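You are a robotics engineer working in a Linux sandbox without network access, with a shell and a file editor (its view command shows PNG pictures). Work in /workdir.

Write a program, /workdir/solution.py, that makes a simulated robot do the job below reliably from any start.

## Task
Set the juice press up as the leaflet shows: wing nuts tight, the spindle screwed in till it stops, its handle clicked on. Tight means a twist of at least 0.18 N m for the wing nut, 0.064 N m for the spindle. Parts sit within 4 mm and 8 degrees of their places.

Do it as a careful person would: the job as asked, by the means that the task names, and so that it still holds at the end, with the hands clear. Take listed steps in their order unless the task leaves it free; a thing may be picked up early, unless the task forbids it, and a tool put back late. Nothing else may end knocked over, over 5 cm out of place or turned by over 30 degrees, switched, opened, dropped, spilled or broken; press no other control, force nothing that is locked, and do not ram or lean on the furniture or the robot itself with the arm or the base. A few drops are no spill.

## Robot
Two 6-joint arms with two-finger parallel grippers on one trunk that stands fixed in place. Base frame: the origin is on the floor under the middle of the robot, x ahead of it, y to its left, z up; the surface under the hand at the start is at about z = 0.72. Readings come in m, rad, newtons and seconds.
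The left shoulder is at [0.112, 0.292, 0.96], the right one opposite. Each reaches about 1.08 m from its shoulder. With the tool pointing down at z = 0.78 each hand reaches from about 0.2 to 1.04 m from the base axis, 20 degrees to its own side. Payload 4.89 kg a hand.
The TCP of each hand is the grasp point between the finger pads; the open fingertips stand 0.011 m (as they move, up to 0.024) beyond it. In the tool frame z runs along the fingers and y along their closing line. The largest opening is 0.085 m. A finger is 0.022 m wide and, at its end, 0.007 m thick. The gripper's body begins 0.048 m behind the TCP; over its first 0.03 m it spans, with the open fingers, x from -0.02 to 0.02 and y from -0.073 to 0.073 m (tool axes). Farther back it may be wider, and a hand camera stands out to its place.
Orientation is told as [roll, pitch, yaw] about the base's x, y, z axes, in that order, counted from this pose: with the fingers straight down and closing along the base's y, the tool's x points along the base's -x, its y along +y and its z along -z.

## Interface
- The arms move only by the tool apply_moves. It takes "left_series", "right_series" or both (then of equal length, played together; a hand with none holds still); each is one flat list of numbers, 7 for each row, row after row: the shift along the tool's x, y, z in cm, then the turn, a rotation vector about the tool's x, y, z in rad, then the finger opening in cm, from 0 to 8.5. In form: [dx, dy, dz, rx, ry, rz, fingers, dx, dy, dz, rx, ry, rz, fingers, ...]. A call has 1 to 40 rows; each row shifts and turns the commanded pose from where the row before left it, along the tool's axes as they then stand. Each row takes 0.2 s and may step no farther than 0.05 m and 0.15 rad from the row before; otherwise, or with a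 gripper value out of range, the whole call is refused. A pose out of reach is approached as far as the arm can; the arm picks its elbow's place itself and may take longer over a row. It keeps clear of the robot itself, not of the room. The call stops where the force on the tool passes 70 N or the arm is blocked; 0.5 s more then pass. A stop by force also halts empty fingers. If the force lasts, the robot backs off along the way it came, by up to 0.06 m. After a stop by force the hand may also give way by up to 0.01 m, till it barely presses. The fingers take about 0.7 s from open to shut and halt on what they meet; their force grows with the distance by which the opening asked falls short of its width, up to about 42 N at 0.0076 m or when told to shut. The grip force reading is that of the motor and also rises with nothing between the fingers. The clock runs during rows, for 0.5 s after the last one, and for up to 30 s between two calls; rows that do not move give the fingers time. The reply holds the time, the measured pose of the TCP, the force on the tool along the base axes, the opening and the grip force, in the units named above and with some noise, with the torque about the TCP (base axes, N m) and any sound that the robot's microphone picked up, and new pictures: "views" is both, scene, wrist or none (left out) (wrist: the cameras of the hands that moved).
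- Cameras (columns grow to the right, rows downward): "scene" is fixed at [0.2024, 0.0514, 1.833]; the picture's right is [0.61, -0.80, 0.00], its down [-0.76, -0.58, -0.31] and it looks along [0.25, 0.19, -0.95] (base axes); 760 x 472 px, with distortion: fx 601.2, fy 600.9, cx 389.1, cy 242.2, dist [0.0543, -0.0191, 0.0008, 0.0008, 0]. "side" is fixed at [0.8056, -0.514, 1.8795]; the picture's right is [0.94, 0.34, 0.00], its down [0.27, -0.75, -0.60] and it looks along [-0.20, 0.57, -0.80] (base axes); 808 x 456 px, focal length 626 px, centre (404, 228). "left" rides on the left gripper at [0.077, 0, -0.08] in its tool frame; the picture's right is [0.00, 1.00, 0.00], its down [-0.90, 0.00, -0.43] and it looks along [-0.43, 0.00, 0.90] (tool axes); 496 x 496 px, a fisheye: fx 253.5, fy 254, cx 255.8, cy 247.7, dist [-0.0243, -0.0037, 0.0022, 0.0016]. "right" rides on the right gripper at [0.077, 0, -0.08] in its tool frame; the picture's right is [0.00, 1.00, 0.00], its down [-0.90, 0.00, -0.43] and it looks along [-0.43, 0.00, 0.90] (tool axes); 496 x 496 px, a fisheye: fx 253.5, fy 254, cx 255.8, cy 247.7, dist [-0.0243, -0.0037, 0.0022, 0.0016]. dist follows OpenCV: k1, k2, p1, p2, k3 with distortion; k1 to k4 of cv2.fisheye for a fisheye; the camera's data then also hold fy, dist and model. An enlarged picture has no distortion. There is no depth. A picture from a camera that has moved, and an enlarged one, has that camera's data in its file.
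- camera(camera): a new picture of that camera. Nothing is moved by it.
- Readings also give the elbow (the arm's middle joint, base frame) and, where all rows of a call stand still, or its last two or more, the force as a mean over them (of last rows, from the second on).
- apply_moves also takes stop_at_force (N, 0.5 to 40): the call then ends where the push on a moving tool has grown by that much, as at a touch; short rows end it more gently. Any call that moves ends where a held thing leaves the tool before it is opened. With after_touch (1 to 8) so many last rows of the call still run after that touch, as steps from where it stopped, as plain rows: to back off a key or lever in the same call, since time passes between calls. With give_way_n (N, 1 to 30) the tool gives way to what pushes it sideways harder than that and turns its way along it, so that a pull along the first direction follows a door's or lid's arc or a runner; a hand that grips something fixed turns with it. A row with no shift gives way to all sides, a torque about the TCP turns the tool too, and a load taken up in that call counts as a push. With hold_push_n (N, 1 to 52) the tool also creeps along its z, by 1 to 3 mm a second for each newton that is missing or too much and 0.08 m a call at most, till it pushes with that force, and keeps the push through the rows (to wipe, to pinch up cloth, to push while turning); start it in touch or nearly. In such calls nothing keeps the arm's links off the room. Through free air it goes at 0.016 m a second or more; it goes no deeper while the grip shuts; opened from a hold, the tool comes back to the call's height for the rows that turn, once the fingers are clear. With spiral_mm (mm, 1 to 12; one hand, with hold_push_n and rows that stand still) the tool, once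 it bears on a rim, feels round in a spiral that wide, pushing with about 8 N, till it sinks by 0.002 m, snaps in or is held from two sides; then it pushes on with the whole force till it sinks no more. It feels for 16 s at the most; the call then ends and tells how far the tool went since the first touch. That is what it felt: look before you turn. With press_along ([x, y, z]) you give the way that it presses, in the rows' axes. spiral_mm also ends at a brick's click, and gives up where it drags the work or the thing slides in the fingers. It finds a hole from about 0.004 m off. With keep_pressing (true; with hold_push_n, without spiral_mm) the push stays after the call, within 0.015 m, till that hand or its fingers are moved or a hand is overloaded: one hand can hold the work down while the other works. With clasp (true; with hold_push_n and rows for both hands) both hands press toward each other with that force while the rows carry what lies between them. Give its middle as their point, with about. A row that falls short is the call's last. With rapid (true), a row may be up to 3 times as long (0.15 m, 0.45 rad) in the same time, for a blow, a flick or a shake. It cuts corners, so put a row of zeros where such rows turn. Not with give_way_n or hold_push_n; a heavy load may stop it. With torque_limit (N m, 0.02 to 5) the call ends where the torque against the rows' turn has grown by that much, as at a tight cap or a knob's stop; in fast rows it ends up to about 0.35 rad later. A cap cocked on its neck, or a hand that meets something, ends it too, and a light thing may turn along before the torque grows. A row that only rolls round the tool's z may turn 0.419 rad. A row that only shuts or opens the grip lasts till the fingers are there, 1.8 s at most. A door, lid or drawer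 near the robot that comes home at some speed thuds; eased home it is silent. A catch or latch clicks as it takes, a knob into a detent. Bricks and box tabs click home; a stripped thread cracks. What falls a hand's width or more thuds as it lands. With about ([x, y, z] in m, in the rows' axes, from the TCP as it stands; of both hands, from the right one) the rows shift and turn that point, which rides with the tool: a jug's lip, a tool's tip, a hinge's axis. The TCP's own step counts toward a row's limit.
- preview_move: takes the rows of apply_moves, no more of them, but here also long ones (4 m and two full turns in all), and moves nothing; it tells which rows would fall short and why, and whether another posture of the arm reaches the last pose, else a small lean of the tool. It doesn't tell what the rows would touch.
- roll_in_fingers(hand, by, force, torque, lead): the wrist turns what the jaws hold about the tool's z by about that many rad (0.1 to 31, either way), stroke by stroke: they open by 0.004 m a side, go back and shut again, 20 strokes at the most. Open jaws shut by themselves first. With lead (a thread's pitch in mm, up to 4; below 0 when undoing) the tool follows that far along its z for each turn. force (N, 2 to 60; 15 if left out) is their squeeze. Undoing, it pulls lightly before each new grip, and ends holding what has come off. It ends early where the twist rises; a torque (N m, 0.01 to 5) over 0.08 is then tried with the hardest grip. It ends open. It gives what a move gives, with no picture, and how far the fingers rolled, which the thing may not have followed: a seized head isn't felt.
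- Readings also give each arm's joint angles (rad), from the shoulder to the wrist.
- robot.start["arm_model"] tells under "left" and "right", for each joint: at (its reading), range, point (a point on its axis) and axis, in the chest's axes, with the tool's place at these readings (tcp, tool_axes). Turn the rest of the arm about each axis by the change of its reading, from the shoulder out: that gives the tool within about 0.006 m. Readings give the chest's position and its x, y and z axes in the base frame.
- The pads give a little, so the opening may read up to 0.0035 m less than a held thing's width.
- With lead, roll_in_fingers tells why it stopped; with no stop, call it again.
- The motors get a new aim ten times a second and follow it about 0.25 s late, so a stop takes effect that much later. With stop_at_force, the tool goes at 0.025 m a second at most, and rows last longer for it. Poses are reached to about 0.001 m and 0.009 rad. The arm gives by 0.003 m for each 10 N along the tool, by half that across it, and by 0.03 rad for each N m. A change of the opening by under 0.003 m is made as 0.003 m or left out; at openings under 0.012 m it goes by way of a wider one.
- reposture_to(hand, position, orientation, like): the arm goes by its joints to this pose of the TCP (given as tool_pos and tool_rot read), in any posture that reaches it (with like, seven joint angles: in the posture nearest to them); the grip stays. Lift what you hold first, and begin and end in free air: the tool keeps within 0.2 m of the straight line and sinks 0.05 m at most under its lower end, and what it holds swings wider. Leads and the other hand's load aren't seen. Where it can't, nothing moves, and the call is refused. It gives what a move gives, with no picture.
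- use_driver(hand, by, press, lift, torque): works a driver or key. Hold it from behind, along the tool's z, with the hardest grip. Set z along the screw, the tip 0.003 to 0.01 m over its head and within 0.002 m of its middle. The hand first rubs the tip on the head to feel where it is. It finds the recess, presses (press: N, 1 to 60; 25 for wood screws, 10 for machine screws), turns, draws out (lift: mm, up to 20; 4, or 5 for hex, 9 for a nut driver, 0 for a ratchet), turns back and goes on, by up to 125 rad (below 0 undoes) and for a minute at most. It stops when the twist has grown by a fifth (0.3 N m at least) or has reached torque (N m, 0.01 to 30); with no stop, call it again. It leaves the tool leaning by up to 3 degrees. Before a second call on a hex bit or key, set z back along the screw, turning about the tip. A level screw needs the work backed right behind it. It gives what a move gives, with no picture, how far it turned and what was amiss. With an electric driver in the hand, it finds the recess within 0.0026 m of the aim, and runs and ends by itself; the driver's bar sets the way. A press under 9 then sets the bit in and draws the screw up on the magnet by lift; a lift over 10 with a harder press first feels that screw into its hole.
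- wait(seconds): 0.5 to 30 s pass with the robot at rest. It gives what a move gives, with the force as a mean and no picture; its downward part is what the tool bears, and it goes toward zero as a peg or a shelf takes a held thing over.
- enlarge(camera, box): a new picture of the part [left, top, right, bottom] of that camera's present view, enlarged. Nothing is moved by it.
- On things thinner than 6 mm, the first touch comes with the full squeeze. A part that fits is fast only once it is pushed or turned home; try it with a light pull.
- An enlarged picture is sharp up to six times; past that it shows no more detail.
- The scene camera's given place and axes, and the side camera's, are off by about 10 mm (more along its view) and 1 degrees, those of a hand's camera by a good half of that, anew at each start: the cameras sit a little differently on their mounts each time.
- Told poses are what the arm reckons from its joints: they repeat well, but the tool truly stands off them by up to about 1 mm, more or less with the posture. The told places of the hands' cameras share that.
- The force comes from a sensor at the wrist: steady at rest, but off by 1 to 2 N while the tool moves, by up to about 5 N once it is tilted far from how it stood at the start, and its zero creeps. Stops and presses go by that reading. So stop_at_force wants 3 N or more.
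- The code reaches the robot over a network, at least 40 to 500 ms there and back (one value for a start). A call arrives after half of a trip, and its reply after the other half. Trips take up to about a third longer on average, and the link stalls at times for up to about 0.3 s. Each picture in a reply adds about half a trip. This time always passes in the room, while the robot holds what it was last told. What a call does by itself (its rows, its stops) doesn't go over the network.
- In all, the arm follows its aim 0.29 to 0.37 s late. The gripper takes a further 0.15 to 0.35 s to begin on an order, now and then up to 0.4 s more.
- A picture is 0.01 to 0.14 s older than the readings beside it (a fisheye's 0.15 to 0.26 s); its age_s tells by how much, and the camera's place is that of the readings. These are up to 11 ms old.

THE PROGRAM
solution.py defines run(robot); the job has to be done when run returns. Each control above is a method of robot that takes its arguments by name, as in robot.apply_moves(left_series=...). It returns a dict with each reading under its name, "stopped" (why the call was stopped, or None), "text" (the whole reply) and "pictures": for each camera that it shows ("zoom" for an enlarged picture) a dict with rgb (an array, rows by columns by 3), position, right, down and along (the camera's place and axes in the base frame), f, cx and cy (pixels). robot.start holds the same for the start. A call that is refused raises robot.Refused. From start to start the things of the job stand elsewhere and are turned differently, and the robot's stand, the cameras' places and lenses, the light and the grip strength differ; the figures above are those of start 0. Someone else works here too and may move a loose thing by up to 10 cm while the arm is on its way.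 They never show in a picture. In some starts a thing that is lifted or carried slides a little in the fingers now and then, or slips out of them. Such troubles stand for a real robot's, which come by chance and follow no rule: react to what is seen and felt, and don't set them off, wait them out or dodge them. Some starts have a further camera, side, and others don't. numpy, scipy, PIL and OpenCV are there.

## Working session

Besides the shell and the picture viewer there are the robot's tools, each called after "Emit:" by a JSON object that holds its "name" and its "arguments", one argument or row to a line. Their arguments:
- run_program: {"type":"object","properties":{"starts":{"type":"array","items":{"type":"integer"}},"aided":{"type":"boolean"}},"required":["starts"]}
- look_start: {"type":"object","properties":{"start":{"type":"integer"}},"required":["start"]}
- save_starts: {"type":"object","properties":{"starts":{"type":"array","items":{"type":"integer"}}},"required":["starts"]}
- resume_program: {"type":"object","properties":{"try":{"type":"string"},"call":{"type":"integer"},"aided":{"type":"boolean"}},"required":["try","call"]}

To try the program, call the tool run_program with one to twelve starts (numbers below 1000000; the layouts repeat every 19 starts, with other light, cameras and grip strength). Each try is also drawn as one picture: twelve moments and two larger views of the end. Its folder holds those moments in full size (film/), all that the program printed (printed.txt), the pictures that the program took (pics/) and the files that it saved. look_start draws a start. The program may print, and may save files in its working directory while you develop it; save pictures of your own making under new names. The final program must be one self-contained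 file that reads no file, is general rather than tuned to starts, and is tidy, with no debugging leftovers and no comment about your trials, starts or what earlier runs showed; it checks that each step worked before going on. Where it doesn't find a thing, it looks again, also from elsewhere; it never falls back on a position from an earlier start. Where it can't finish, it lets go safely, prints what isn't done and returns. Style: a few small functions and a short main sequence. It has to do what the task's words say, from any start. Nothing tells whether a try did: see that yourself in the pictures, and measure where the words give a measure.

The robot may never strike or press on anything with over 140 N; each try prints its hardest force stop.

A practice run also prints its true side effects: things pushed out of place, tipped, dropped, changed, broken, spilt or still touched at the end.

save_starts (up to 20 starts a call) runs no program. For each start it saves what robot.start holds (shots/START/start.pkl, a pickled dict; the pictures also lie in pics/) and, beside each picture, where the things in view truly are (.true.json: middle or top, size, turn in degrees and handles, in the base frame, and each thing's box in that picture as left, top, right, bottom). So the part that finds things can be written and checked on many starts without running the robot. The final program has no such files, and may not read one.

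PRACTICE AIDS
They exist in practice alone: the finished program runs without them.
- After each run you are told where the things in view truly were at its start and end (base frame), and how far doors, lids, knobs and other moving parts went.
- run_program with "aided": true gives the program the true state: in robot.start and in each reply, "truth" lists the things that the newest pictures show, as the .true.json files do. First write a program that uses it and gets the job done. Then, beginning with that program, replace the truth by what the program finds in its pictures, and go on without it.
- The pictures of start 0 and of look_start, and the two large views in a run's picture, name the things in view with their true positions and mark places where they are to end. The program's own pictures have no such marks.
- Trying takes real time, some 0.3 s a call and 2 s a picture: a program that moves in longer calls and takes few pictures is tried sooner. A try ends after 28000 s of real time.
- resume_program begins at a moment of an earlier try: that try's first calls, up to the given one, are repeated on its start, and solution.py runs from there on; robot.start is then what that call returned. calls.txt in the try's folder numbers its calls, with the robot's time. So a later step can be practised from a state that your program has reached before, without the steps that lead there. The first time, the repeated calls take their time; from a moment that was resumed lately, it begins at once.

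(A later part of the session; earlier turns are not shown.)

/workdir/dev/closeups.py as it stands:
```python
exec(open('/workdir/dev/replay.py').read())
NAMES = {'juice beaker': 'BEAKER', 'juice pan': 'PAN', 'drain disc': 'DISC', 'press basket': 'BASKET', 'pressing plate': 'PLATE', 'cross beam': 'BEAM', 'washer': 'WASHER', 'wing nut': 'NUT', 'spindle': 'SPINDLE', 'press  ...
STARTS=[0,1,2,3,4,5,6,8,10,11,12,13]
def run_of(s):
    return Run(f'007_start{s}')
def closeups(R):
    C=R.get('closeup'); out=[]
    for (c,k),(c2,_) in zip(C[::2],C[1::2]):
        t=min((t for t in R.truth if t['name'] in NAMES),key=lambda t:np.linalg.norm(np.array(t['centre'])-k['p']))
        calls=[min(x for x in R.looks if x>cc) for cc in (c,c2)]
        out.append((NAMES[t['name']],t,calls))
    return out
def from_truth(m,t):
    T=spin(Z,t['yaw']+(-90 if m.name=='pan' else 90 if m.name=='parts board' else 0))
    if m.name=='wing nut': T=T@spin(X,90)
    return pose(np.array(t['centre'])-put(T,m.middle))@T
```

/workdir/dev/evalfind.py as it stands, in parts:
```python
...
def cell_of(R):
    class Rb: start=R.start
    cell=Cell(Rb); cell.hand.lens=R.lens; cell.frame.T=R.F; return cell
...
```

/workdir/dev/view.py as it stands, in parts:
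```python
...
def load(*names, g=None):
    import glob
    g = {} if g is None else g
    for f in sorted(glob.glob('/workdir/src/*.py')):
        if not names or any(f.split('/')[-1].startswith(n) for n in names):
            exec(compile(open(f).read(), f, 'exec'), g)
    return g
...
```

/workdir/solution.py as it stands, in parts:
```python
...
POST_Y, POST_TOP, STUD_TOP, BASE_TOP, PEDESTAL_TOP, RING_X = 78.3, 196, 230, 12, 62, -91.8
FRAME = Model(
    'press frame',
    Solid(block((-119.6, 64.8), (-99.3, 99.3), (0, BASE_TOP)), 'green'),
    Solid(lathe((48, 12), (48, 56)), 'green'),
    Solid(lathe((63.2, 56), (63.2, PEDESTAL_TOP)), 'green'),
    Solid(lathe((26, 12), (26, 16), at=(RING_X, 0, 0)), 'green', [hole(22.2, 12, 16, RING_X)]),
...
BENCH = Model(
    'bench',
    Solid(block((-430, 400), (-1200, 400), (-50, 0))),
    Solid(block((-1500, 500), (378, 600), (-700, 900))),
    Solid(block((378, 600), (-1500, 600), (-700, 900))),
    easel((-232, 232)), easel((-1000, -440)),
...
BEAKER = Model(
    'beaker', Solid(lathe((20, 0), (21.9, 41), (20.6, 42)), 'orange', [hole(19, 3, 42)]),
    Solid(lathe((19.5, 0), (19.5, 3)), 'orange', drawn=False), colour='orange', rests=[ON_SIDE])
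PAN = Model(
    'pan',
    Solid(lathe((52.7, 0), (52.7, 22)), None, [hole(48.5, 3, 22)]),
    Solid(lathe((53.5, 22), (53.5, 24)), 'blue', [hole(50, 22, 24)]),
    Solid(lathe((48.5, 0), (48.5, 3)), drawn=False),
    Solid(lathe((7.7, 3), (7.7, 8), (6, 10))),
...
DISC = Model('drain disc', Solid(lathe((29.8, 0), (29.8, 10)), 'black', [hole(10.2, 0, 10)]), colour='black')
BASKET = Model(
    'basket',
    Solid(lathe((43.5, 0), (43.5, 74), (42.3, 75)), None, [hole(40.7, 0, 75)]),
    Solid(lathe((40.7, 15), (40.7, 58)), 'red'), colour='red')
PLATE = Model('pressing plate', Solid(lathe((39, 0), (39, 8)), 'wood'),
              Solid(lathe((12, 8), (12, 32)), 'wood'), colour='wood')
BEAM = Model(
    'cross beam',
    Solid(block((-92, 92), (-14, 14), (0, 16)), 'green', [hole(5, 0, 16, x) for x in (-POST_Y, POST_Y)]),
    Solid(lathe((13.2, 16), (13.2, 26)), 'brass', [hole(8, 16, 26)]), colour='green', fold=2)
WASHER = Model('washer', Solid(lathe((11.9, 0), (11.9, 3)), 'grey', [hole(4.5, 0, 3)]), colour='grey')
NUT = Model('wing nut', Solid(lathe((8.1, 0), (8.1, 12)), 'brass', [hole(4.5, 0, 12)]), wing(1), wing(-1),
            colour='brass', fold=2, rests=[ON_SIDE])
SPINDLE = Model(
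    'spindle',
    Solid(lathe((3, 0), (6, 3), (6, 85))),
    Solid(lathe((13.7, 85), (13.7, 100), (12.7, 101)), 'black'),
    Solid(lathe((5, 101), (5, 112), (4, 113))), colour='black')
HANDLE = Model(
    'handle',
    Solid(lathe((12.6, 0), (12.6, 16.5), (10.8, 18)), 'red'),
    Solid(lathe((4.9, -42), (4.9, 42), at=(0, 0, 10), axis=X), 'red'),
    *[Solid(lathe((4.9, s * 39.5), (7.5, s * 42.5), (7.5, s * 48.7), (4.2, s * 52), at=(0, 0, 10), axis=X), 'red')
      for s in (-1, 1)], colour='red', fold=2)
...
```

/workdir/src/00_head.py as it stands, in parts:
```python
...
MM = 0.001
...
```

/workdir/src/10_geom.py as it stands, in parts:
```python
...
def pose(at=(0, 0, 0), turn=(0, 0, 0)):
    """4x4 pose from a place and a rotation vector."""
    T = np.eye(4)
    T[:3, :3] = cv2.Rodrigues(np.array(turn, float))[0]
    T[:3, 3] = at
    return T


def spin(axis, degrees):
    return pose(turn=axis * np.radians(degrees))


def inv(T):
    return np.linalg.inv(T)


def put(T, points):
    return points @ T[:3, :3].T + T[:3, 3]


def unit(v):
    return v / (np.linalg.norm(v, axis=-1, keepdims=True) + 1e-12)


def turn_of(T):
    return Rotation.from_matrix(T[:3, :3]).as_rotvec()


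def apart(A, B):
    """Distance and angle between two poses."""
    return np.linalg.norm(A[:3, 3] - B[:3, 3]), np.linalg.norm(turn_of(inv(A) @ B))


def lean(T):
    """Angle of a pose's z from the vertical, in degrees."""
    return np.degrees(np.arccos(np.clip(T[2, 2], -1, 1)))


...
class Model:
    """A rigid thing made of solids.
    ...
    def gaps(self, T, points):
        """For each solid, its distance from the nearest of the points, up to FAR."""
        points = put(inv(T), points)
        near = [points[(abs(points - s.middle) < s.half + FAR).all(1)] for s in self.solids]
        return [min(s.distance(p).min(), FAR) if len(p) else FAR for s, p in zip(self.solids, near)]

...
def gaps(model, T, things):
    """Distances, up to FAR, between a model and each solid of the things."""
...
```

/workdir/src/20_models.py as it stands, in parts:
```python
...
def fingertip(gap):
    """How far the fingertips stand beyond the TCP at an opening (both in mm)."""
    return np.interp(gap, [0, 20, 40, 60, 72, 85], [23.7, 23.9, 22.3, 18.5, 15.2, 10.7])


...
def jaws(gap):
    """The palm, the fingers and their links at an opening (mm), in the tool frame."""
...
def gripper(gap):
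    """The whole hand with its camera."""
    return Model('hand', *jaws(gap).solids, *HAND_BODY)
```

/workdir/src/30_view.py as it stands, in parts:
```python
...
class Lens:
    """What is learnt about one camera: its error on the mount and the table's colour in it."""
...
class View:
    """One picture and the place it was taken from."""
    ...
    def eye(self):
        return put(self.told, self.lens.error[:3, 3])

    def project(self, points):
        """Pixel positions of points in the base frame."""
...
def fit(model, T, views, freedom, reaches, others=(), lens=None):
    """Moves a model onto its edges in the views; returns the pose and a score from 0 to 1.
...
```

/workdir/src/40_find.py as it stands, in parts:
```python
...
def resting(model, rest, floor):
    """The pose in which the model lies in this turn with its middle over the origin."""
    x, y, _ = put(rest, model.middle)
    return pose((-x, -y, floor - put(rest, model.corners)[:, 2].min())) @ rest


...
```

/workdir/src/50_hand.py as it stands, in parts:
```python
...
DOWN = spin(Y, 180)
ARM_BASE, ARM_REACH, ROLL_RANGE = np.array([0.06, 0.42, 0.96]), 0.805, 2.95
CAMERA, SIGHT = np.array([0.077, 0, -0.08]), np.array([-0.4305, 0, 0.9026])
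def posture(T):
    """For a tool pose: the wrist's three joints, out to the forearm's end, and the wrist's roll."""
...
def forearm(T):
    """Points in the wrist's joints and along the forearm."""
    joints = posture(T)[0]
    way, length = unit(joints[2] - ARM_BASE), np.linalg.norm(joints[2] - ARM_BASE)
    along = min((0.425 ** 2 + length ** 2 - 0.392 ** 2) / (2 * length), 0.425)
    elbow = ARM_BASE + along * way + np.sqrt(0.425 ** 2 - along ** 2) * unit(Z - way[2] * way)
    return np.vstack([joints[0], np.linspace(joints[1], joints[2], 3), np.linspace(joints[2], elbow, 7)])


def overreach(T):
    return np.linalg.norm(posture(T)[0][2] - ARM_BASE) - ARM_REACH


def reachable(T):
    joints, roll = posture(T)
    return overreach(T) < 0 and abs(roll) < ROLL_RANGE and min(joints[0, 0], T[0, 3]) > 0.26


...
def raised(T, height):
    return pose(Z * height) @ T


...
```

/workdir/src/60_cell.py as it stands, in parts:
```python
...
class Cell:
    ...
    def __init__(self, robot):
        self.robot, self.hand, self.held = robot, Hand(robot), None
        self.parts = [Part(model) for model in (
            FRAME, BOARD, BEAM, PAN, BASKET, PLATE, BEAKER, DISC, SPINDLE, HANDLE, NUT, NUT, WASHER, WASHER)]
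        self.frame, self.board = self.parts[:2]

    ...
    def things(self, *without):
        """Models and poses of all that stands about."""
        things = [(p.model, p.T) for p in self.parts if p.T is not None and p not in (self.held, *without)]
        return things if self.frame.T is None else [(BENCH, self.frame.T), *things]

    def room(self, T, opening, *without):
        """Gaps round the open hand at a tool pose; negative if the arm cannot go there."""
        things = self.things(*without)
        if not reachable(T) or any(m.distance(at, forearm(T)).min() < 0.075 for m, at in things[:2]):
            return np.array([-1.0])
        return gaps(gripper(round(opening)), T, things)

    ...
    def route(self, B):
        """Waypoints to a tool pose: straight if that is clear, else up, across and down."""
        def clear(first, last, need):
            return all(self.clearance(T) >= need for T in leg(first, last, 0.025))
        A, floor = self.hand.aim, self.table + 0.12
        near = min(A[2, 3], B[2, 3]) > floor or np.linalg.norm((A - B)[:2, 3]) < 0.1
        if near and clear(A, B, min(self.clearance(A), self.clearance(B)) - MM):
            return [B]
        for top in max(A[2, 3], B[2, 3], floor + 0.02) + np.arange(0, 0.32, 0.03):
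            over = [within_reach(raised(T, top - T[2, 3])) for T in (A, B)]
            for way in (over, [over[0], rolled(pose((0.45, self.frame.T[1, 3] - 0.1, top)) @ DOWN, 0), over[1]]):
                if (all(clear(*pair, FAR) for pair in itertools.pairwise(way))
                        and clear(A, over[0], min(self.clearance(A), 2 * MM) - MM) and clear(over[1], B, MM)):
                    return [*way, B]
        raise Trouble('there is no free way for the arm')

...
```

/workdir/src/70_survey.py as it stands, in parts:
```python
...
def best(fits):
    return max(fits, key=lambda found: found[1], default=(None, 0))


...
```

```bash
cd /workdir && cat > src/80_grips.py <<'E'
# ---------------------------------------------------------------- choosing grips

HOVER, LET_GO = 0.06, 6
Grip = collections.namedtuple('Grip', 'T width opening cost')
ROUND, HALVES = [spin(Z, a) for a in range(0, 360, 15)], [np.eye(4), spin(Z, 180)]
ACROSS, TILTS = [spin(Z, 90), spin(Z, -90)], (0, 12, -12, 24, -24, 35, -35, 45, -45)


def grips(frames, width, bites, tilts=TILTS, shifts=(0,), spare=14, cost=0):
    """Grips that close along the y of some frames in a part; the tips go a bite (mm) past them."""
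    return [Grip(frame @ DOWN @ spin(Y, tilt) @ pose(np.array([shift, 0, bite - fingertip(width)]) * MM),
                 width, width + spare, cost + 0.5 * rank + abs(shift) / 12)
            for frame in frames for tilt in tilts for shift in shifts for rank, bite in enumerate(bites)]


def around(turns, x=0, y=0, z=0):
    """Frames at a point (mm), turned about the part's axis, and turned round if it is off that axis."""
    return [turn @ pose(np.array([x, y, z]) * MM) @ half for turn in turns for half in (HALVES if x or y else HALVES[:1])]


def wing_grips(slope, width, cost):
    frames = [half @ pose((0, 0, (14 - slope / 20) * MM)) @ spin(Y, slope) @ turn for half in HALVES for turn in ACROSS]
    tilts = [side * tilt for tilt in (0, 15, 30, *range(45, 140, 9), 150, 180) for side in (1, -1)]
    return grips(frames[:4 if slope else 2], width, (6.5, 4.5, 3), tilts, (0, 3, -3, 6, -6), 10, cost)


GRIPS = {
    BEAKER: grips(around(ROUND, z=28), 44, (10, 5)),
    PAN: grips(around(ROUND, y=52.6, z=16), 4, (9, 4), spare=16),
    DISC: grips(around(ROUND, z=5), 60, (3.2, 0.5), spare=12),
    BASKET: grips(around(ROUND, y=42.3, z=68), 2.6, (7, 3), spare=16),
    PLATE: grips(around(ROUND, z=21), 24, (10, 5)),
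    BEAM: [grip for x in (0, 15, 30, 45) for grip in grips(around(HALVES, x=x, z=8), 28, (5, 2, -1), cost=x / 15)]
          + grips(around(ROUND, z=22), 26, (4.5, 2.5), spare=10, cost=2),
    WASHER: grips(around(ROUND, z=1.6), 24, (3.4, 1), TILTS[:5], spare=12),
    NUT: wing_grips(0, 37.6, 0) + wing_grips(29, 34.4, 4),
    SPINDLE: grips(around(ROUND, z=93), 28, (9,), (0, 6, -6, 12, -12, 20, -20)),
    HANDLE: grips(around(HALVES, z=9), 26, (7, 4)),
}


def way_in(T):
    """The most upright direction in the plane of the pads."""
    return unit(Z - T[2, 1] * T[:3, 1])


def backed(T, distance):
    return pose(way_in(T) * distance) @ T


def awkwardness(T):
    """A cost for the arm's posture at a tool pose; inf if the arm cannot work there."""
    if lean(T @ DOWN) > 80 or not reachable(T) or not reachable(backed(T, HOVER)):
        return np.inf
    return (lean(T @ DOWN) / 30) ** 2 + 30 * max(overreach(T) + 0.02, 0) + max(abs(posture(T)[1]) - 2.4, 0)


def tightness(cell, part, T, shut, opening):
    """A cost for how hemmed in the hand is on its way to a tool pose; inf if it does not fit."""
    cost = 0
    for distance, gap in ((0, shut), (4 * MM, opening), (20 * MM, opening), (40 * MM, opening), (HOVER, opening)):
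        room = cell.room(backed(T, distance), gap, part)
        if room.min() < 0.6 * MM:
            return np.inf
        cost += (np.clip(1 - room / (7 * MM), 0, 1) ** 2).sum() * (distance > 0)
    return cost


def cheapest(offers, surcharge, limit=np.inf):
    """Of (cost, item) offers, the one under a limit that is cheapest once a slow surcharge is added."""
    choice = None
    for cost, item in sorted(offers, key=lambda offer: offer[0]):
        if cost >= limit:
            break
        extra, result = surcharge(item, limit - cost)
        if cost + extra < limit:
            limit, choice = cost + extra, result
    return limit, choice


def best_goal(cell, part, grip, goals, roll, limit=np.inf):
    """The cost and the pose of the goal at which a part in this grip is set down best."""
    offers = [(cost + awkwardness(goal @ grip.T) * 0.6 + abs(posture(goal @ grip.T)[1] - roll) / 5, goal)
              for cost, goal in goals if lean(goal @ grip.T @ DOWN) < 80]
    return cheapest(offers, lambda goal, _: (
        tightness(cell, part, goal @ grip.T, grip.width, grip.width + LET_GO), goal), limit)


def plan(cell, part, goals):
    """The cheapest grip with room for the hand both where the part lies and at one of the goals."""
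    def surcharge(grip, limit):
        cost = tightness(cell, part, part.T @ grip.T, grip.width, grip.opening)
        if cost >= limit or gaps(jaws(round(grip.opening)), grip.T, [(part.model, np.eye(4))]).min() < MM:
            return np.inf, None
        rest, goal = best_goal(cell, part, grip, goals, posture(part.T @ grip.T)[1], limit - cost)
        return cost + rest if goal is not None else np.inf, grip

    if min(gaps(part.model, raised(part.T, h * MM), cell.things(part)).min() for h in (8, 18, 30)) < -2.5 * MM:
        return None
    roll = posture(cell.hand.aim)[1]
    return cheapest([(grip.cost + awkwardness(part.T @ grip.T) + abs(posture(part.T @ grip.T)[1] - roll) / 5, grip)
                     for grip in GRIPS[part.model] if lean(goals[0][1] @ grip.T @ DOWN) < 80], surcharge)[1]


def free_places(cell, part, rest):
    """Poses, with costs, in which a part can be put down on the bare table for a while."""
    model, F = part.model, cell.frame.T
    spots = put(F, np.array([(x, y, 0.004) for x in np.arange(-0.37, 0.1, 0.02) for y in np.arange(-0.32, 0.3, 0.02)]))
    room = np.min([(Model('', *m.solids[1:]) if m is BENCH else m).distance(T, spots) for m, T in cell.things(part)], axis=0)
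    room = np.minimum(room, spots[:, 0] - F[0, 3] + 0.43) - model.radius
    cost = 3 * np.linalg.norm(spots - part.middle, axis=1) + 20 * np.maximum(0.07 - room, 0) + np.where(room < 0.015, np.inf, 0)
    places = []
    while len(places) < 48 and np.isfinite(cost.min()):
        x, y, _ = spots[cost.argmin()]
        if cell.room(pose((x, y, cell.table + 0.06)) @ DOWN, 60, part).min() > 0 and overreach(pose((x, y, cell.table)) @ DOWN) < -0.07:
            places += [(cost.min(), pose((x, y, 0)) @ resting(model, turn @ rest, cell.table + MM)) for turn in ROUND[::2]]
        cost[np.linalg.norm(spots[:, :2] - (x, y), axis=1) < 0.07] = np.inf
    return places


E
cat > src/90_steps.py <<'E'
# ---------------------------------------------------------------- handling parts

Step = collections.namedtuple('Step', 'model on at turns entry finish', defaults=[None])


def place_of(cell, step):
    """The part on which a step's part sits, and the pose in which it belongs there."""
    x, y, z = np.array(step.at) * MM
    support = next(part for part in cell.parts if part.model is step.on)
    return support, pose((*put(support.T, np.array([x, y, 0]))[:2], cell.table + z), turn_of(cell.frame.T))
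E
cat > dev/evalplan.py <<'E'
exec(open('/workdir/dev/evalfind.py').read().split("if __name__")[0])
STEPS=[Step(BEAKER,FRAME,(RING_X,0,12),ROUND,4),Step(PAN,FRAME,(0,0,62),ROUND[:1],9),Step(DISC,PAN,(0,0,65),ROUND,21),Step(BASKET,PAN,(0,0,65),ROUND,21),Step(PLATE,BASKET,(0,0,123.7),ROUND,16),Step(BEAM,FRAME,(0,0,196),ACROSS,34),
 *[Step(WASHER,FRAME,(0,y,215),ROUND,18) for y in(-POST_Y,POST_Y)],*[Step(NUT,FRAME,(0,y,228),ROUND,2) for y in(-POST_Y,POST_Y)],Step(SPINDLE,BEAM,(0,0,222),ROUND,0),Step(HANDLE,SPINDLE,(0,0,255),ACROSS,14)]
for s in map(int,sys.argv[1:]):
    R=run_of(s); cell=cell_of(R); line=[]; t00=time.time()
    for p,T in zip(cell.parts,pickle.load(open(f'/workdir/dev/close{s}.pkl','rb'))): p.T=T
    cell.hand.aim=pose((.5,.2,1.1))@DOWN; cell.hand.gap=40
    def doit(part,grip,goals,final):
        A=part.T@grip.T; goal=best_goal(cell,part,grip,goals,posture(A)[1])[1]; B=goal@grip.T
        try:
            cell.hand.gap=grip.opening; w=cell.route(backed(A,HOVER)); cell.hand.aim=raised(A,.045); cell.held=part; part.hold=inv(grip.T); cell.hand.gap=grip.width
            w=cell.route(raised(B,.045))
        except Trouble as e: line.append('NOROUTE '+part.model.name+str(cell.held is None))
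        cell.held=None; cell.hand.aim=backed(B,HOVER); part.T=goal
        if lean(A@DOWN)>3 or not final or grip.cost>.9: line.append(f"{part.model.name.split()[-1][:4]} {lean(A@DOWN):.0f}>{lean(B@DOWN):.0f} c{grip.cost:.1f}{'' if final else '*'}")
    def stage(part):
        for rest in part.model.rests[::-1]:
            goals=free_places(cell,part,rest); grip=plan(cell,part,goals)
            if grip: doit(part,grip,goals,False); return True
    def move(part,goals):
        for i in range(2):
            grip=plan(cell,part,goals)
            if grip: return doit(part,grip,goals,True)
            if i==0 and stage(part): continue
            for o in sorted([o for o in cell.parts[2:] if o is not part and not o.seated and o.T is not None and o.model is not SPINDLE],key=lambda o:gaps(o.model,o.T,[(part.model,part.T)]).min())[:2]:
                T,o.T=o.T,None; ok=plan(cell,part,goals); o.T=T
                if ok and stage(o): break
        line.append('FAIL '+part.model.name)
    for st in STEPS:
        ps=[p for p in cell.parts if p.model is st.model and not p.seated and p.T is not None]
        if not ps: line.append('none'); continue
        p=ps[0]; sup,G=place_of(cell,st); t0=time.time()
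        move(p,[(0,G@t) for t in st.turns]); p.seated=True; p.T=G@st.turns[0]
        if st.model is SPINDLE: p.T=raised(p.T,-.067)
        if st.model is NUT: p.T=raised(p.T,-.013)
        if time.time()-t0>4: line.append(f'({st.model.name[-4:]} {time.time()-t0:.0f}s)')
    print(s,f'{time.time()-t00:.0f}s',' | '.join(line),flush=True)
E
export OMP_NUM_THREADS=1 OPENBLAS_NUM_THREADS=1
(timeout 550 python dev/evalplan.py 0 1 2 3 4 5 > /tmp/a.txt 2>&1 & timeout 550 python dev/evalplan.py 6 8 10 11 12 13 > /tmp/b.txt 2>&1; wait); cat /tmp/a.txt /tmp/b.txt
```

```text
0 30s pan 12>12 c0.0 | (disc 20s) | plat 24>24 c0.5 | nut 19>72 c0.5 | nut 20>72 c0.5 | FAIL handle
1 22s (disc 11s) | beam 23>12 c2.5 | nut 26>63 c0.8 | nut 31>63 c1.5 | FAIL handle
2 73s beak 24>24 c0.0 | beam 0>0 c1.0* | (disc 40s) | plat 24>24 c0.5 | nut 18>74 c4.5 | FAIL wing nut | ( nut 22s)
3 26s (disc 15s) | plat 12>12 c0.0 | beam 9>0 c0.0 | none | nut 17>18 c0.5* | nut 36>54 c0.5 | ( nut 4s) | FAIL wing nut
4 22s beak 12>12 c0.0 | pan 12>12 c0.5 | (disc 11s) | beam 26>0 c0.5 | wash 7>0 c0.0 | wash 7>0 c0.0 | nut 36>54 c1.0 | nut 19>72 c1.0 | NOROUTE handleFalse | hand 20>12 c0.5
5 31s (disc 15s) | plat 35>35 c0.5 | beam 13>12 c2.5 | nut 27>63 c1.0 | nut 44>45 c1.5* | nut 36>54 c0.5 | ( nut 5s)
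6 45s beam 1>0 c0.0* | (disc 35s) | bask 24>24 c0.5 | FAIL pressing plate | none | FAIL wing nut | FAIL wing nut
8 32s beak 12>12 c0.0 | (disc 18s) | beam 0>0 c2.0 | nut 3>45 c1.0* | nut 36>54 c0.5 | nut 36>36 c1.0* | nut 36>54 c0.5 | hand 12>12 c0.5
10 35s beak 24>24 c0.0 | pan 12>12 c0.5 | (disc 17s) | plat 12>12 c0.0 | NOROUTE cross beamTrue | beam 21>12 c2.5 | wash 12>12 c0.5 | nut 19>74 c4.5 | nut 25>63 c0.8 | spin 12>12 c0.0 | FAIL handle
11 22s (disc 10s) | plat 35>35 c0.5 | beam 4>12 c2.0 | nut 28>63 c1.0 | nut 35>36 c5.0* | nut 36>54 c0.5 | ( nut 4s) | hand 31>24 c0.5
12 27s beak 12>12 c0.0 | (disc 16s) | plat 24>24 c0.5 | beam 17>24 c0.0 | nut 37>54 c1.0 | nut 18>72 c0.5
13 31s disc 8>0 c0.0 | (disc 16s) | plat 24>24 c0.5 | beam 12>12 c0.0 | nut 0>0 c0.0* | nut 36>54 c0.5 | nut 26>27 c1.0* | nut 27>67 c5.0 | ( nut 6s) | hand 24>24 c0.5
```

```bash
cd /workdir && python - <<'E'
import re
s=open('src/80_grips.py').read()
s=s.replace('''def best_goal(cell, part, grip, goals, roll, limit=np.inf):
    """The cost and the pose of the goal at which a part in this grip is set down best."""
    offers = [(cost + awkwardness(goal @ grip.T) * 0.6 + abs(posture(goal @ grip.T)[1] - roll) / 5, goal)
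              for cost, goal in goals if lean(goal @ grip.T @ DOWN) < 80]
    return cheapest(offers, lambda goal, _: (
        tightness(cell, part, goal @ grip.T, grip.width, grip.width + LET_GO), goal), limit)
''','''def best_goal(cell, part, grip, goals, roll, limit, known):
    """The cost and the pose of the goal at which a part in this grip is set down best."""
    def once(function, T, *more):
        key = function, (T.round(4) + 0).tobytes()
        if key not in known:
            known[key] = function(T, *more)
        return known[key]

    offers = [(cost + 0.6 * once(awkwardness, goal @ grip.T) + abs(once(posture, goal @ grip.T)[1] - roll) / 5, goal)
              for cost, goal in goals]
    return cheapest(offers, lambda goal, _: (
        once(tightness, goal @ grip.T, cell, part, grip.width, grip.width + LET_GO), goal), limit)
''')
s=s.replace("def tightness(cell, part, T, shut, opening):","def tightness(T, cell, part, shut, opening):")
s=s.replace("tightness(cell, part, part.T @ grip.T, grip.width","tightness(part.T @ grip.T, cell, part, grip.width")
s=s.replace("limit - cost)\n        return cost + rest","limit - cost, known)\n        return cost + rest")
s=s.replace("    roll = posture(cell.hand.aim)[1]\n    return cheapest","    roll, known = posture(cell.hand.aim)[1], {}\n    return cheapest")
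open('src/80_grips.py','w').write(s)
s=open('dev/evalplan.py').read()
s=s.replace("goals,posture(A)[1])[1]","goals,posture(A)[1],np.inf,{})[1]")
s=s.replace("        line.append('FAIL '+part.model.name)","        line.append('FAIL '+part.model.name+' '+why(cell,part))")
s=s.replace("for s in map","""def why(cell,part):
    c=collections.Counter(); lift={m.name:round(1000*min(gaps(part.model,raised(part.T,h*MM),[(m,T)]).min() for h in (8,18,30)),1) for m,T in cell.things(part)}
    for grip in GRIPS[part.model]:
        A=part.T@grip.T
        if lean(A@DOWN)>50: continue
        if awkwardness(A)>1e9: c['reach']+=1; continue
        if gaps(jaws(round(grip.opening)), grip.T, [(part.model, np.eye(4))]).min() < MM: c['self']+=1; continue
        r=set()
        for d,gap in((0,grip.width),(4*MM,grip.opening),(.02,grip.opening),(.04,grip.opening),(.06,grip.opening)):
            T=backed(A,d)
            if any(m.distance(at, forearm(T)).min() < 0.075 for m, at in cell.things()[:2]): r.add('arm')
            for m,at in cell.things(part):
                if gaps(gripper(round(gap)),T,[(m,at)]).min()<.6*MM: r.add(m.name.split()[-1])
        c['+'.join(sorted(r))]+=1
    return f"{(put(inv(cell.frame.T),part.middle)*1000).round()} {[(k,v) for k,v in lift.items() if v<0]} {c.most_common(6)}"
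for s in map""",1)
open('dev/evalplan.py','w').write(s)
E
export OMP_NUM_THREADS=1 OPENBLAS_NUM_THREADS=1
(timeout 550 python dev/evalplan.py 0 1 2 > /tmp/a.txt 2>&1 & timeout 550 python dev/evalplan.py 3 6 10 > /tmp/b.txt 2>&1; wait); cat /tmp/a.txt /tmp/b.txt
```

```text
0 16s pan 12>12 c0.0 | (disc 5s) | plat 24>24 c0.5 | nut 19>72 c0.5 | nut 20>72 c0.5 | FAIL handle [104.   2.   9.] [] [('arm+basket+bench+frame+pan+plate', 12), ('arm+basket+frame+pan+plate', 8), ('arm+bench', 4), ('bench', 4), ('arm+bench+frame+pan', 2), ('arm+frame+pan', 2)]
1 15s beam 23>12 c2.5 | nut 26>63 c0.8 | nut 31>63 c1.5 | FAIL handle [114. -84.   9.] [] [('arm+bench', 25), ('arm', 6), ('bench', 4), ('arm+bench+board', 1)]
2 71s beak 24>24 c0.0 | beam 0>0 c1.0* | (disc 12s) | plat 24>24 c0.5 | nut 18>74 c4.5 | FAIL wing nut [-135.  -24.    9.] [] [('beaker+bench+frame', 578), ('bench+frame', 224), ('beaker+bench+frame+pan', 36), ('bench', 32)] | ( nut 50s)
3 25s plat 12>12 c0.0 | beam 9>0 c0.0 | none | nut 17>18 c0.5* | nut 36>54 c0.5 | ( nut 4s) | FAIL wing nut [ 201. -281.    8.] [] [('reach', 570), ('arm+bench', 339), ('bench', 58), ('arm+bench+board', 23)] | ( nut 11s)
6 27s beam 1>0 c0.0* | (disc 9s) | bask 24>24 c0.5 | FAIL pressing plate [195. 303.  16.] [] [('reach', 252), ('arm+bench', 70), ('self', 69), ('arm', 31), ('bench', 10)] | none | FAIL wing nut [ 141. -319.   17.] [] [('reach', 760), ('arm+board', 165), ('arm', 40), ('arm+board+spindle', 19), ('arm+bench+board', 5), ('arm+bench+board+spindle', 1)] | ( nut 8s) | FAIL wing nut [ 154. -264.    9.] [] [('reach', 930)]
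10 22s beak 24>24 c0.0 | pan 12>12 c0.5 | plat 12>12 c0.0 | NOROUTE cross beamTrue | beam 21>12 c2.5 | wash 12>12 c0.5 | nut 19>74 c4.5 | ( nut 4s) | nut 25>63 c0.8 | spin 12>12 c0.0 | FAIL handle [  -5. -138.   17.] [] [('reach', 16), ('arm+beam+board+frame+nut+washer', 6), ('arm', 4), ('basket+board+frame+pan+plate', 4), ('basket+beaker+board+frame+pan+plate', 4), ('arm+beam+frame+nut+washer', 2)]
```

```bash
cd /workdir && python - <<'E'
import pickle,numpy as np
s=pickle.load(open('shots/0/start.pkl','rb'))
np.set_printoptions(precision=3,suppress=True)
for side in('left','right'):
    m=s['arm_model'][side]; print(side,{k:v for k,v in m.items() if k!='joints'})
    for j in m['joints']: print('  ',j)
E
ls runs/007_start6/film | head -20
```

```text
left {'at': [-0.38659, -0.36879, 0.0, 1.97449, 1.60675, 1.57149, -0.38642], 'range': [[-2.96706, 2.96706], [-1.65806, 1.95477], [0.0, 0.0], [0.03491, 2.86234], [-1.15192, 4.76475], [-2.96706, 2.96706], [-3.05433, 3.05433]], 'point': [[0.06, 0.42, 0.0], [0.112, 0.2922, 0.0], [0.112, 0.2922, 0.0], [-0.0793, 0.3557, 0.3964], [0.2836, 0.5034, 0.3828], [0.3314, 0.3858, 0.3828], [0.4242, 0.4236, 0.2829]], 'axis': [[0.0, 0.0, -1.0], [-0.377, 0.9262, 0.0], [0.0, 0.0, 0.0], [-0.377, 0.9262, 0.0], [0.377, -0.9262, 0.0], [0.9262, 0.377, 0.0012], [-0.0009, -0.0011, 1.0]], 'slides': [False, False, False, False, False, False, False], 'tcp': [0.4243, 0.4238, 0.1408], 'tool_axes': [[-1.0, -0.0001, -0.0009], [-0.0001, 1.0, 0.0011], [0.0009, 0.0011, -1.0]]}
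00_0s.png
01_6s.png
02_20s.png
03_25s.png
04_40s.png
05_45s.png
06_58s.png
07_63s.png
08_75s.png
09_82s.png
10_95s.png
11_97s.pngTraceback (most recent call last):
  File "<stdin>", line 6, in <module>
KeyError: 'joints'
```

View /workdir/shots/6/pics/000_scene.png

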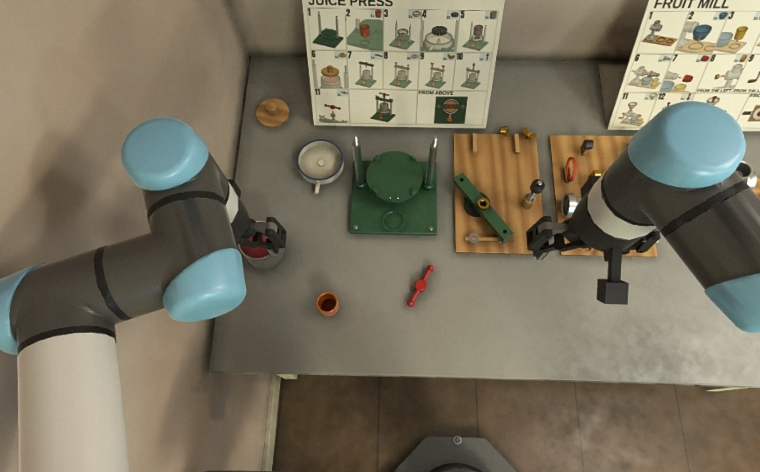

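```bash
cd /workdir && python - <<'E'
s=open('src/50_hand.py').read()
s=s.replace("0.805, 2.95","0.81, 2.95")
s=s.replace("""    return np.vstack([joints[0], np.linspace(joints[1], joints[2], 3), np.linspace(joints[2], elbow, 7)])""",
"""    corners = [joints[0] - 0.02 * T[:3, 2], 1.1 * joints[1] - 0.1 * joints[0], 1.16 * joints[2] - 0.16 * joints[1]]
    return np.vstack([np.linspace(*corners[:2], 4), np.linspace(*corners[1:], 5), np.linspace(joints[2], elbow, 12)])""")
open('src/50_hand.py','w').write(s)
s=open('src/60_cell.py').read()
s=s.replace("""        if not reachable(T) or any(m.distance(at, forearm(T)).min() < 0.075 for m, at in things[:2]):
            return np.array([-1.0])
        return gaps(gripper(round(opening)), T, things)""","""        arm = forearm(T)
        if not reachable(T) or any(model.distance(at, arm).min() < ARM_GIRTH for model, at in things
                                   if at[2, 3] + 2 * model.radius > arm[:, 2].min() - ARM_GIRTH):
            return np.array([-1.0])
        return gaps(gripper(round(opening)), T, things)""")
open('src/60_cell.py','w').write(s)
s=open('src/50_hand.py').read()
s=s.replace("ARM_BASE, ARM_REACH, ROLL_RANGE = np.array([0.06, 0.42, 0.96]), 0.81, 2.95","ARM_BASE, ARM_REACH, ARM_GIRTH, ROLL_RANGE = np.array([0.06, 0.42, 0.96]), 0.81, 0.056, 2.95")
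open('src/50_hand.py','w').write(s)
s=open('src/80_grips.py').read()
s=s.replace("    NUT: wing_grips(0, 37.6, 0) + wing_grips(29, 34.4, 4),","""    NUT: wing_grips(0, 37.6, 0) + wing_grips(29, 34.4, 4) + grips(
        [pose((0, 0, 10.4 * MM)) @ spin(X, a) @ half for a in (90, -90) for half in HALVES], 21, (6.5, 3, 0), spare=10, cost=4),""")
s=s.replace("    HANDLE: grips(around(HALVES, z=9), 26, (7, 4)),","    HANDLE: [grip for a in (0, 20, -20) for grip in grips(around([h @ spin(Z, a) for h in HALVES], z=9), 26, (7, 4, 1), cost=abs(a) / 10)],")
s=s.replace("    PLATE: grips(around(ROUND, z=21), 24, (10, 5)),","    PLATE: grips(around(ROUND, z=21), 24, (10, 5, 2), (*TILTS, 52, -52)),")
open('src/80_grips.py','w').write(s)
E
export OMP_NUM_THREADS=1 OPENBLAS_NUM_THREADS=1
(timeout 550 python dev/evalplan.py 0 1 2 4 5 8 > /tmp/a.txt 2>&1 & timeout 550 python dev/evalplan.py 3 6 10 11 12 13 > /tmp/b.txt 2>&1; wait); cat /tmp/a.txt /tmp/b.txt
```

```text
0 15s pan 12>12 c0.0 | (disc 5s) | plat 24>24 c0.5 | nut 19>72 c0.5 | nut 20>72 c0.5 | hand 24>24 c2.5
1 19s beam 23>12 c2.5 | nut 26>63 c0.8 | nut 31>63 c1.5 | FAIL handle [114. -84.   9.] [] [('arm+bench', 78), ('arm', 51), ('bench', 18), ('arm+bench+frame+pan', 10), ('arm+bench+board', 3), ('arm+frame+pan', 2)] | (ndle 6s)
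2 31s beak 24>24 c0.0 | beam 0>0 c1.0* | (disc 10s) | plat 24>24 c0.5 | nut 27>67 c5.0 | nut 34>12 c5.0* | nut 36>54 c0.5 | ( nut 12s) | hand 24>24 c1.0
4 13s pan 12>12 c0.5 | beam 26>0 c0.5 | wash 7>0 c0.0 | wash 7>0 c0.0 | nut 36>54 c1.0 | nut 19>72 c1.2 | NOROUTE handleFalse | hand 20>12 c0.5
5 59s plat 35>35 c0.5 | beam 3>0 c2.0 | nut 27>63 c1.0 | FAIL wing nut [  53. -122.    9.] [] [('arm+beam+board+frame+nut+washer', 86), ('arm', 74), ('arm+bench', 72), ('arm+bench+board+frame', 60), ('bench+board+frame', 59), ('arm+bench+board', 56)] | ( nut 47s)
8 18s beak 12>12 c0.0 | nut 3>45 c1.0* | nut 36>54 c0.5 | ( nut 4s) | nut 9>9 c0.5* | nut 36>54 c0.5 | hand 12>12 c0.5
3 24s plat 12>12 c0.0 | beam 9>0 c0.0 | none | nut 17>18 c0.5* | nut 36>54 c0.5 | ( nut 4s) | FAIL wing nut [ 201. -281.    8.] [] [('reach', 582), ('arm+bench', 365), ('bench', 63), ('arm+bench+board', 23), ('arm', 10), ('bench+board', 1)] | ( nut 10s)
6 27s beam 1>0 c0.0* | (disc 9s) | bask 24>24 c0.5 | FAIL pressing plate [195. 303.  16.] [] [('reach', 372), ('arm+bench', 140), ('self', 69), ('arm', 55), ('bench', 12)] | (late 6s) | none | FAIL wing nut [ 141. -319.   17.] [] [('reach', 800), ('arm+board', 179), ('arm', 40), ('arm+board+spindle', 19), ('arm+bench+board', 5), ('arm+bench+board+spindle', 1)] | ( nut 7s) | FAIL wing nut [ 154. -264.    9.] [] [('reach', 966), ('arm+board', 4), ('arm+bench+board', 2)]
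10 18s beak 24>24 c0.0 | pan 12>12 c0.5 | plat 12>12 c0.0 | beam 18>12 c0.0 | wash 12>12 c0.5 | nut 19>74 c4.5 | nut 25>63 c0.8 | spin 12>12 c0.0 | NOROUTE handleTrue
11 13s plat 35>35 c0.5 | beam 4>12 c0.0 | nut 28>63 c1.0 | nut 1>0 c1.0* | nut 36>54 c0.5 | hand 31>24 c0.5
12 13s beak 12>12 c0.0 | plat 24>24 c0.5 | beam 5>12 c0.5 | nut 37>54 c1.0 | nut 18>72 c0.5 | hand 12>12 c1.0
13 19s disc 8>0 c0.0 | (disc 5s) | plat 24>24 c0.5 | nut 18>74 c4.5 | nut 26>27 c1.0* | nut 27>67 c5.0 | ( nut 6s) | hand 12>12 c2.5
```

```bash
cd /workdir && cat > src/50_hand.py <<'E'
# ---------------------------------------------------------------- the arms and their hands

DOWN = spin(Y, 180)
ARM_REACH, ARM_GIRTH, ROLL_RANGE = 0.81, 0.056, 2.95
CAMERA, SIGHT = np.array([0.077, 0, -0.08]), np.array([-0.4305, 0, 0.9026])


def gaze(yaw, slant):
    """The turn of the tool in which its camera looks toward yaw, this far off the vertical."""
    return spin(Z, yaw) @ spin(Y, 25.5 - slant) @ DOWN


def raised(T, height):
    return pose(Z * height) @ T


class Arm:
    """The build of an arm, with its elbow up and its forearm on the outer side of the tool."""

    def __init__(self, name):
        self.name, self.side = name, 1 if name == 'left' else -1
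        self.base = np.array([0.06, 0.42 * self.side, 0.96])

    def posture(self, T):
        """For a tool pose: the wrist's three joints, out to the forearm's end, and the wrist's roll."""
        wrist, (a, b, c) = T[:3, 3] - 0.242 * T[:3, 2], T[:3, 2]
        x, y, _ = wrist - self.base
        heading = np.arctan2(y, x) + self.side * np.arcsin(min(0.134 / np.hypot(x, y), 1))
        u, v = -np.sin(heading), np.cos(heading)
        out = unit(np.array([-c * v, c * u, a * v - b * u]))
        joints = wrist + np.array([0 * out, -0.1 * out, -0.1 * out + 0.127 * self.side * np.array([u, v, 0])])
        return joints, np.arctan2(out @ T[:3, 1], -out @ T[:3, 0])

    def roll(self, T):
        return self.posture(T)[1]

    def rolled(self, T, roll):
        return T @ pose(turn=Z * (roll - self.roll(T)))

    def forearm(self, T):
        """Points in the wrist's joints and along the forearm."""
        wrist, bend, end = self.posture(T)[0]
        way, length = unit(end - self.base), np.linalg.norm(end - self.base)
        along = min((0.425 ** 2 + length ** 2 - 0.392 ** 2) / (2 * length), 0.425)
        elbow = self.base + along * way + np.sqrt(0.425 ** 2 - along ** 2) * unit(Z - way[2] * way)
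        corner = 1.1 * bend - 0.1 * wrist
        return np.vstack([np.linspace(wrist - 0.02 * T[:3, 2], corner, 4),
                          np.linspace(corner, 1.16 * end - 0.16 * bend, 5), np.linspace(end, elbow, 12)])

    def overreach(self, T):
        return np.linalg.norm(self.posture(T)[0][2] - self.base) - ARM_REACH

    def reachable(self, T):
        (wrist, bend, end), roll = self.posture(T)
        return (0.22 < np.linalg.norm(end - self.base) < ARM_REACH and abs(roll) < ROLL_RANGE
                and min(wrist[0], T[0, 3]) > 0.26 and abs(unit(end - bend) @ T[:3, 2]) < 0.85)

    def within_reach(self, T):
        """The pose, drawn level toward the shoulder as far as the arm needs."""
        for _ in range(6):
            T = pose(unit((self.base - T[:3, 3]) * [1, 1, 0]) * max(self.overreach(T) + 0.02, 0)) @ T
        return T

    def leg(self, A, B, step=0.045):
        """Poses, a row apart, on the straight way from A to B that keeps the wrist's roll in range."""
        swing = np.cross(A[:3, 2], B[:3, 2])
        swing = unit(swing) * np.arctan2(np.linalg.norm(swing), A[:3, 2] @ B[:3, 2])
        first, last = self.roll(A), self.roll(B)
        count = max(int(np.ceil(max(apart(A, B)[0] / step, apart(A, B)[1] / 0.14))), 1)
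        while True:
            path = [self.rolled(pose(A[:3, 3] + s * (B[:3, 3] - A[:3, 3]), swing * s) @ pose(turn=turn_of(A)),
                                first + s * (last - first)) for s in np.linspace(0, 1, count + 1)]
            if max(apart(*pair)[1] for pair in itertools.pairwise(path)) < 0.145:
                return path[1:]
            count += 1 + count // 8


class Hand(Arm):
    """One hand: T is where it is, aim where it was sent, gap and opening are the same for its fingers (mm)."""

    def __init__(self, robot, name):
        super().__init__(name)
        self.robot, self.picture = robot, robot.start['pictures'][name]
        self.lens, self.opening = Lens(self.picture), 85
        self.note(robot.start)
        self.mount = inv(self.T) @ View(self.picture, self.lens).told

    def note(self, reply):
        self.reply, self.gap = reply, reply[f'{self.name}_finger_gap'] / MM
        turn = Rotation.from_euler('xyz', reply[f'{self.name}_tool_rot']).as_rotvec()
        self.aim = self.T = pose(reply[f'{self.name}_tool_pos'], turn) @ DOWN
        return reply.get('stopped')

    def play(self, path, **options):
        """Runs through poses a row apart; tells why it was stopped, if it was."""
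        path = [self.aim, *path]
        for i in range(0, len(path) - 1, 40):
            steps = [inv(A) @ B for A, B in itertools.pairwise(path[i:i + 41])]
            rows = [float(v) for step in steps for v in (*step[:3, 3] * 100, *turn_of(step), self.opening / 10)]
            stopped = self.note(self.robot.apply_moves(**{f'{self.name}_series': rows}, **options))
            if stopped or 'hold_push_n' in options:
                return stopped
            self.aim = path[i:i + 41][-1]

    def move(self, *poses, step=0.045, rest=3, **options):
        """Goes straight from pose to pose, and rests for some rows."""
        path = [self.aim]
        for T in poses:
            path += self.leg(path[-1], T, step)
        stopped = self.play(path[1:] + path[-1:] * rest, **options)
        if rest and not stopped:
            self.aim = pose(self.T[:3, 3], turn_of(self.aim @ pose(turn=0.3 * turn_of(inv(self.aim) @ self.T))))
        return stopped

    def fingers(self, opening):
        self.opening = float(np.clip(opening, 0, 85))
        self.play([self.aim] * 2)

    def look(self, point, radius):
        """A picture of what lies within a radius round a point."""
        eye = View(self.picture, self.lens)
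        eye.told = self.T @ self.mount
        half = max(int(eye.data['f'] * np.arctan2(radius, np.linalg.norm(point - eye.eye))), 36)
        if half > 160:
            picture = self.robot.camera(camera=self.name)['pictures'][self.name]
        else:
            u, v = np.clip(eye.project(point), half, np.subtract(eye.size, half)).astype(int).tolist()
            picture = self.robot.enlarge(camera=self.name, box=[u - half, v - half, u + half, v + half])['pictures']['zoom']
        return View(picture, self.lens, [(jaws(round(self.gap)), self.T)])


E
python - <<'E'
import re
s=open('/workdir/src/60_cell.py').read()
s=s.replace("""        self.robot, self.hand, self.held = robot, Hand(robot), None
""","""        self.left, self.right = Hand(robot, 'left'), Hand(robot, 'right')
        self.hand, self.held = self.left, None
""")
s=s.replace("arm = forearm(T)","arm = self.hand.forearm(T)").replace("not reachable(T)","not self.hand.reachable(T)").replace("in leg(first","in self.hand.leg(first").replace("[within_reach(","[self.hand.within_reach(").replace(" rolled(pose"," self.hand.rolled(pose")
open('/workdir/src/60_cell.py','w').write(s)
s=open('/workdir/src/80_grips.py').read()
s=s.replace('''def awkwardness(T):
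    """A cost for the arm's posture at a tool pose; inf if the arm cannot work there."""
    if lean(T @ DOWN) > 80 or not reachable(T) or not reachable(backed(T, HOVER)):
        return np.inf
    return (lean(T @ DOWN) / 30) ** 2 + 30 * max(overreach(T) + 0.02, 0) + max(abs(posture(T)[1]) - 2.4, 0)
''','''def awkwardness(T, arm, roll):
    """A cost for bringing the arm, from a roll of its wrist, to a tool pose; inf if it cannot work there."""
    if lean(T @ DOWN) > 80 or not arm.reachable(T) or not arm.reachable(backed(T, HOVER)):
        return np.inf
    return ((lean(T @ DOWN) / 30) ** 2 + 30 * max(arm.overreach(T) + 0.02, 0)
            + max(abs(arm.roll(T)) - 2.4, 0) + abs(arm.roll(T) - roll) / 5)
''')
s=s.replace('''def best_goal(cell, part, grip, goals, roll, limit, known):''','''def best_goal(cell, part, grip, goals, limit, known):''')
s=s.replace('''    offers = [(cost + 0.6 * once(awkwardness, goal @ grip.T) + abs(once(posture, goal @ grip.T)[1] - roll) / 5, goal)
              for cost, goal in goals]
''','''    offers = [(cost + 0.6 * once(awkwardness, goal @ grip.T, cell.hand, 0), goal) for cost, goal in goals]
''')
s=s.replace("goals, posture(part.T @ grip.T)[1], limit - cost","goals, limit - cost")
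s=s.replace("roll, known = posture(cell.hand.aim)[1], {}","roll, known = cell.hand.roll(cell.hand.aim), {}")
s=s.replace("awkwardness(part.T @ grip.T) + abs(posture(part.T @ grip.T)[1] - roll) / 5, grip)","awkwardness(part.T @ grip.T, cell.hand, roll), grip)")
s=s.replace("and overreach(pose((x, y, cell.table)) @ DOWN) < -0.07","and cell.left.overreach(pose((x, y, cell.table)) @ DOWN) < -0.1")
open('/workdir/src/80_grips.py','w').write(s)
s=open('/workdir/dev/evalplan.py').read()
s=s.replace("goals,posture(A)[1],np.inf","goals,np.inf").replace("awkwardness(A)","awkwardness(A,cell.hand,0)").replace("any(m.distance(at, forearm(T)).min() < 0.075 for m, at in cell.things()[:2]): r.add('arm')","1: r|={'arm-'+m.name.split()[-1] for m,at in cell.things(part) if m.distance(at,cell.hand.forearm(T)).min()<ARM_GIRTH}")
s=s.replace("""        for rest in part.model.rests[::-1]:
            goals=free_places(cell,part,rest); grip=plan(cell,part,goals)
            if grip: doit(part,grip,goals,False); return True""","""      for cell.hand in (cell.left,cell.right):
        for rest in part.model.rests[::-1]:
            goals=free_places(cell,part,rest); grip=plan(cell,part,goals) if goals else None
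            if grip: line.append(cell.hand.name); doit(part,grip,goals,False); cell.hand=cell.left; return True
      cell.hand=cell.left""").replace("cell.hand.gap=40","cell.hand.gap=40; cell.right.aim=pose((.42,-.48,1.15))@DOWN")
open('/workdir/dev/evalplan.py','w').write(s)
E
cat > /tmp/t.py <<'E'
import sys; sys.path.insert(0,'/workdir/dev')
from view import *; g=load(); globals().update({k:v for k,v in g.items() if not k.startswith('__')})
import pickle
s=pickle.load(open('shots/0/start.pkl','rb'))
class R: start=s
for n in('left','right'):
    h=Hand(R,n); print(h.posture(h.T)[0].round(3).tolist(),h.roll(h.T),(np.array(s['arm_model'][n]['point'])[4:]+[0,0,.96]).round(3).tolist(), s[n+'_joint angles'][-1], h.forearm(h.T)[-1].round(3), s[n+'_elbow'])
E
python /tmp/t.py
export OMP_NUM_THREADS=1 OPENBLAS_NUM_THREADS=1
(timeout 550 python dev/evalplan.py 1 5 4 > /tmp/a.txt 2>&1 & timeout 550 python dev/evalplan.py 3 6 10 > /tmp/b.txt 2>&1; wait); cat /tmp/a.txt /tmp/b.txt
```

```text
[[0.424, 0.423, 1.343], [0.332, 0.386, 1.343], [0.284, 0.503, 1.343]] 0.38537494158519786 [[0.284, 0.503, 1.343], [0.331, 0.386, 1.343], [0.424, 0.424, 1.243]] -0.386 [-0.083  0.367  1.357] [-0.079, 0.356, 1.3559]
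[[0.56, -0.016, 1.318], [0.471, -0.061, 1.318], [0.528, -0.174, 1.318]] 0.47044375609556494 [[0.529, -0.174, 1.318], [0.471, -0.061, 1.318], [0.56, -0.016, 1.218]] 0.469 [ 0.183 -0.355  1.361] [0.181, -0.3509, 1.3608]
1 17s (disc 5s) | beam 21>12 c2.5 | nut 26>63 c0.8 | nut 31>63 c1.5 | right | hand 12>12 c0.5* | hand 12>12 c0.0
5 23s beak 12>12 c0.0 | plat 35>35 c0.5 | beam 3>0 c2.0 | nut 27>63 c1.0 | right | nut 8>9 c4.2* | nut 36>54 c0.5 | ( nut 10s)
4 15s pan 12>12 c0.5 | (disc 4s) | beam 26>0 c0.5 | wash 7>0 c0.0 | wash 7>0 c0.0 | nut 36>54 c1.0 | nut 19>72 c1.2 | NOROUTE handleFalse | hand 20>12 c0.5
3 15s plat 12>12 c0.0 | beam 9>0 c0.0 | none | left | nut 17>18 c0.5* | nut 36>54 c0.5 | right | nut 0>0 c0.0* | nut 36>54 c0.5
6 26s left | beam 1>0 c0.0* | (disc 10s) | bask 24>24 c0.5 | FAIL pressing plate [195. 303.  16.] [] [('reach', 372), ('arm-bench+bench', 124), ('self', 69), ('arm-bench', 55), ('bench', 20), ('arm-frame+bench', 8)] | (late 7s) | none | right | nut 8>9 c0.0* | nut 36>54 c0.5 | FAIL wing nut [ 154. -264.    9.] [] [('reach', 966), ('arm-beam+arm-frame+arm-nut+arm-washer+board', 4), ('arm-beam+arm-frame+arm-nut+arm-washer+bench+board', 2)]
10 20s beak 24>24 c0.0 | pan 12>12 c0.5 | plat 12>12 c0.0 | beam 18>12 c0.0 | wash 12>12 c0.5 | nut 19>74 c4.5 | nut 34>54 c1.0 | spin 12>12 c0.0 | NOROUTE handleTrue
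```

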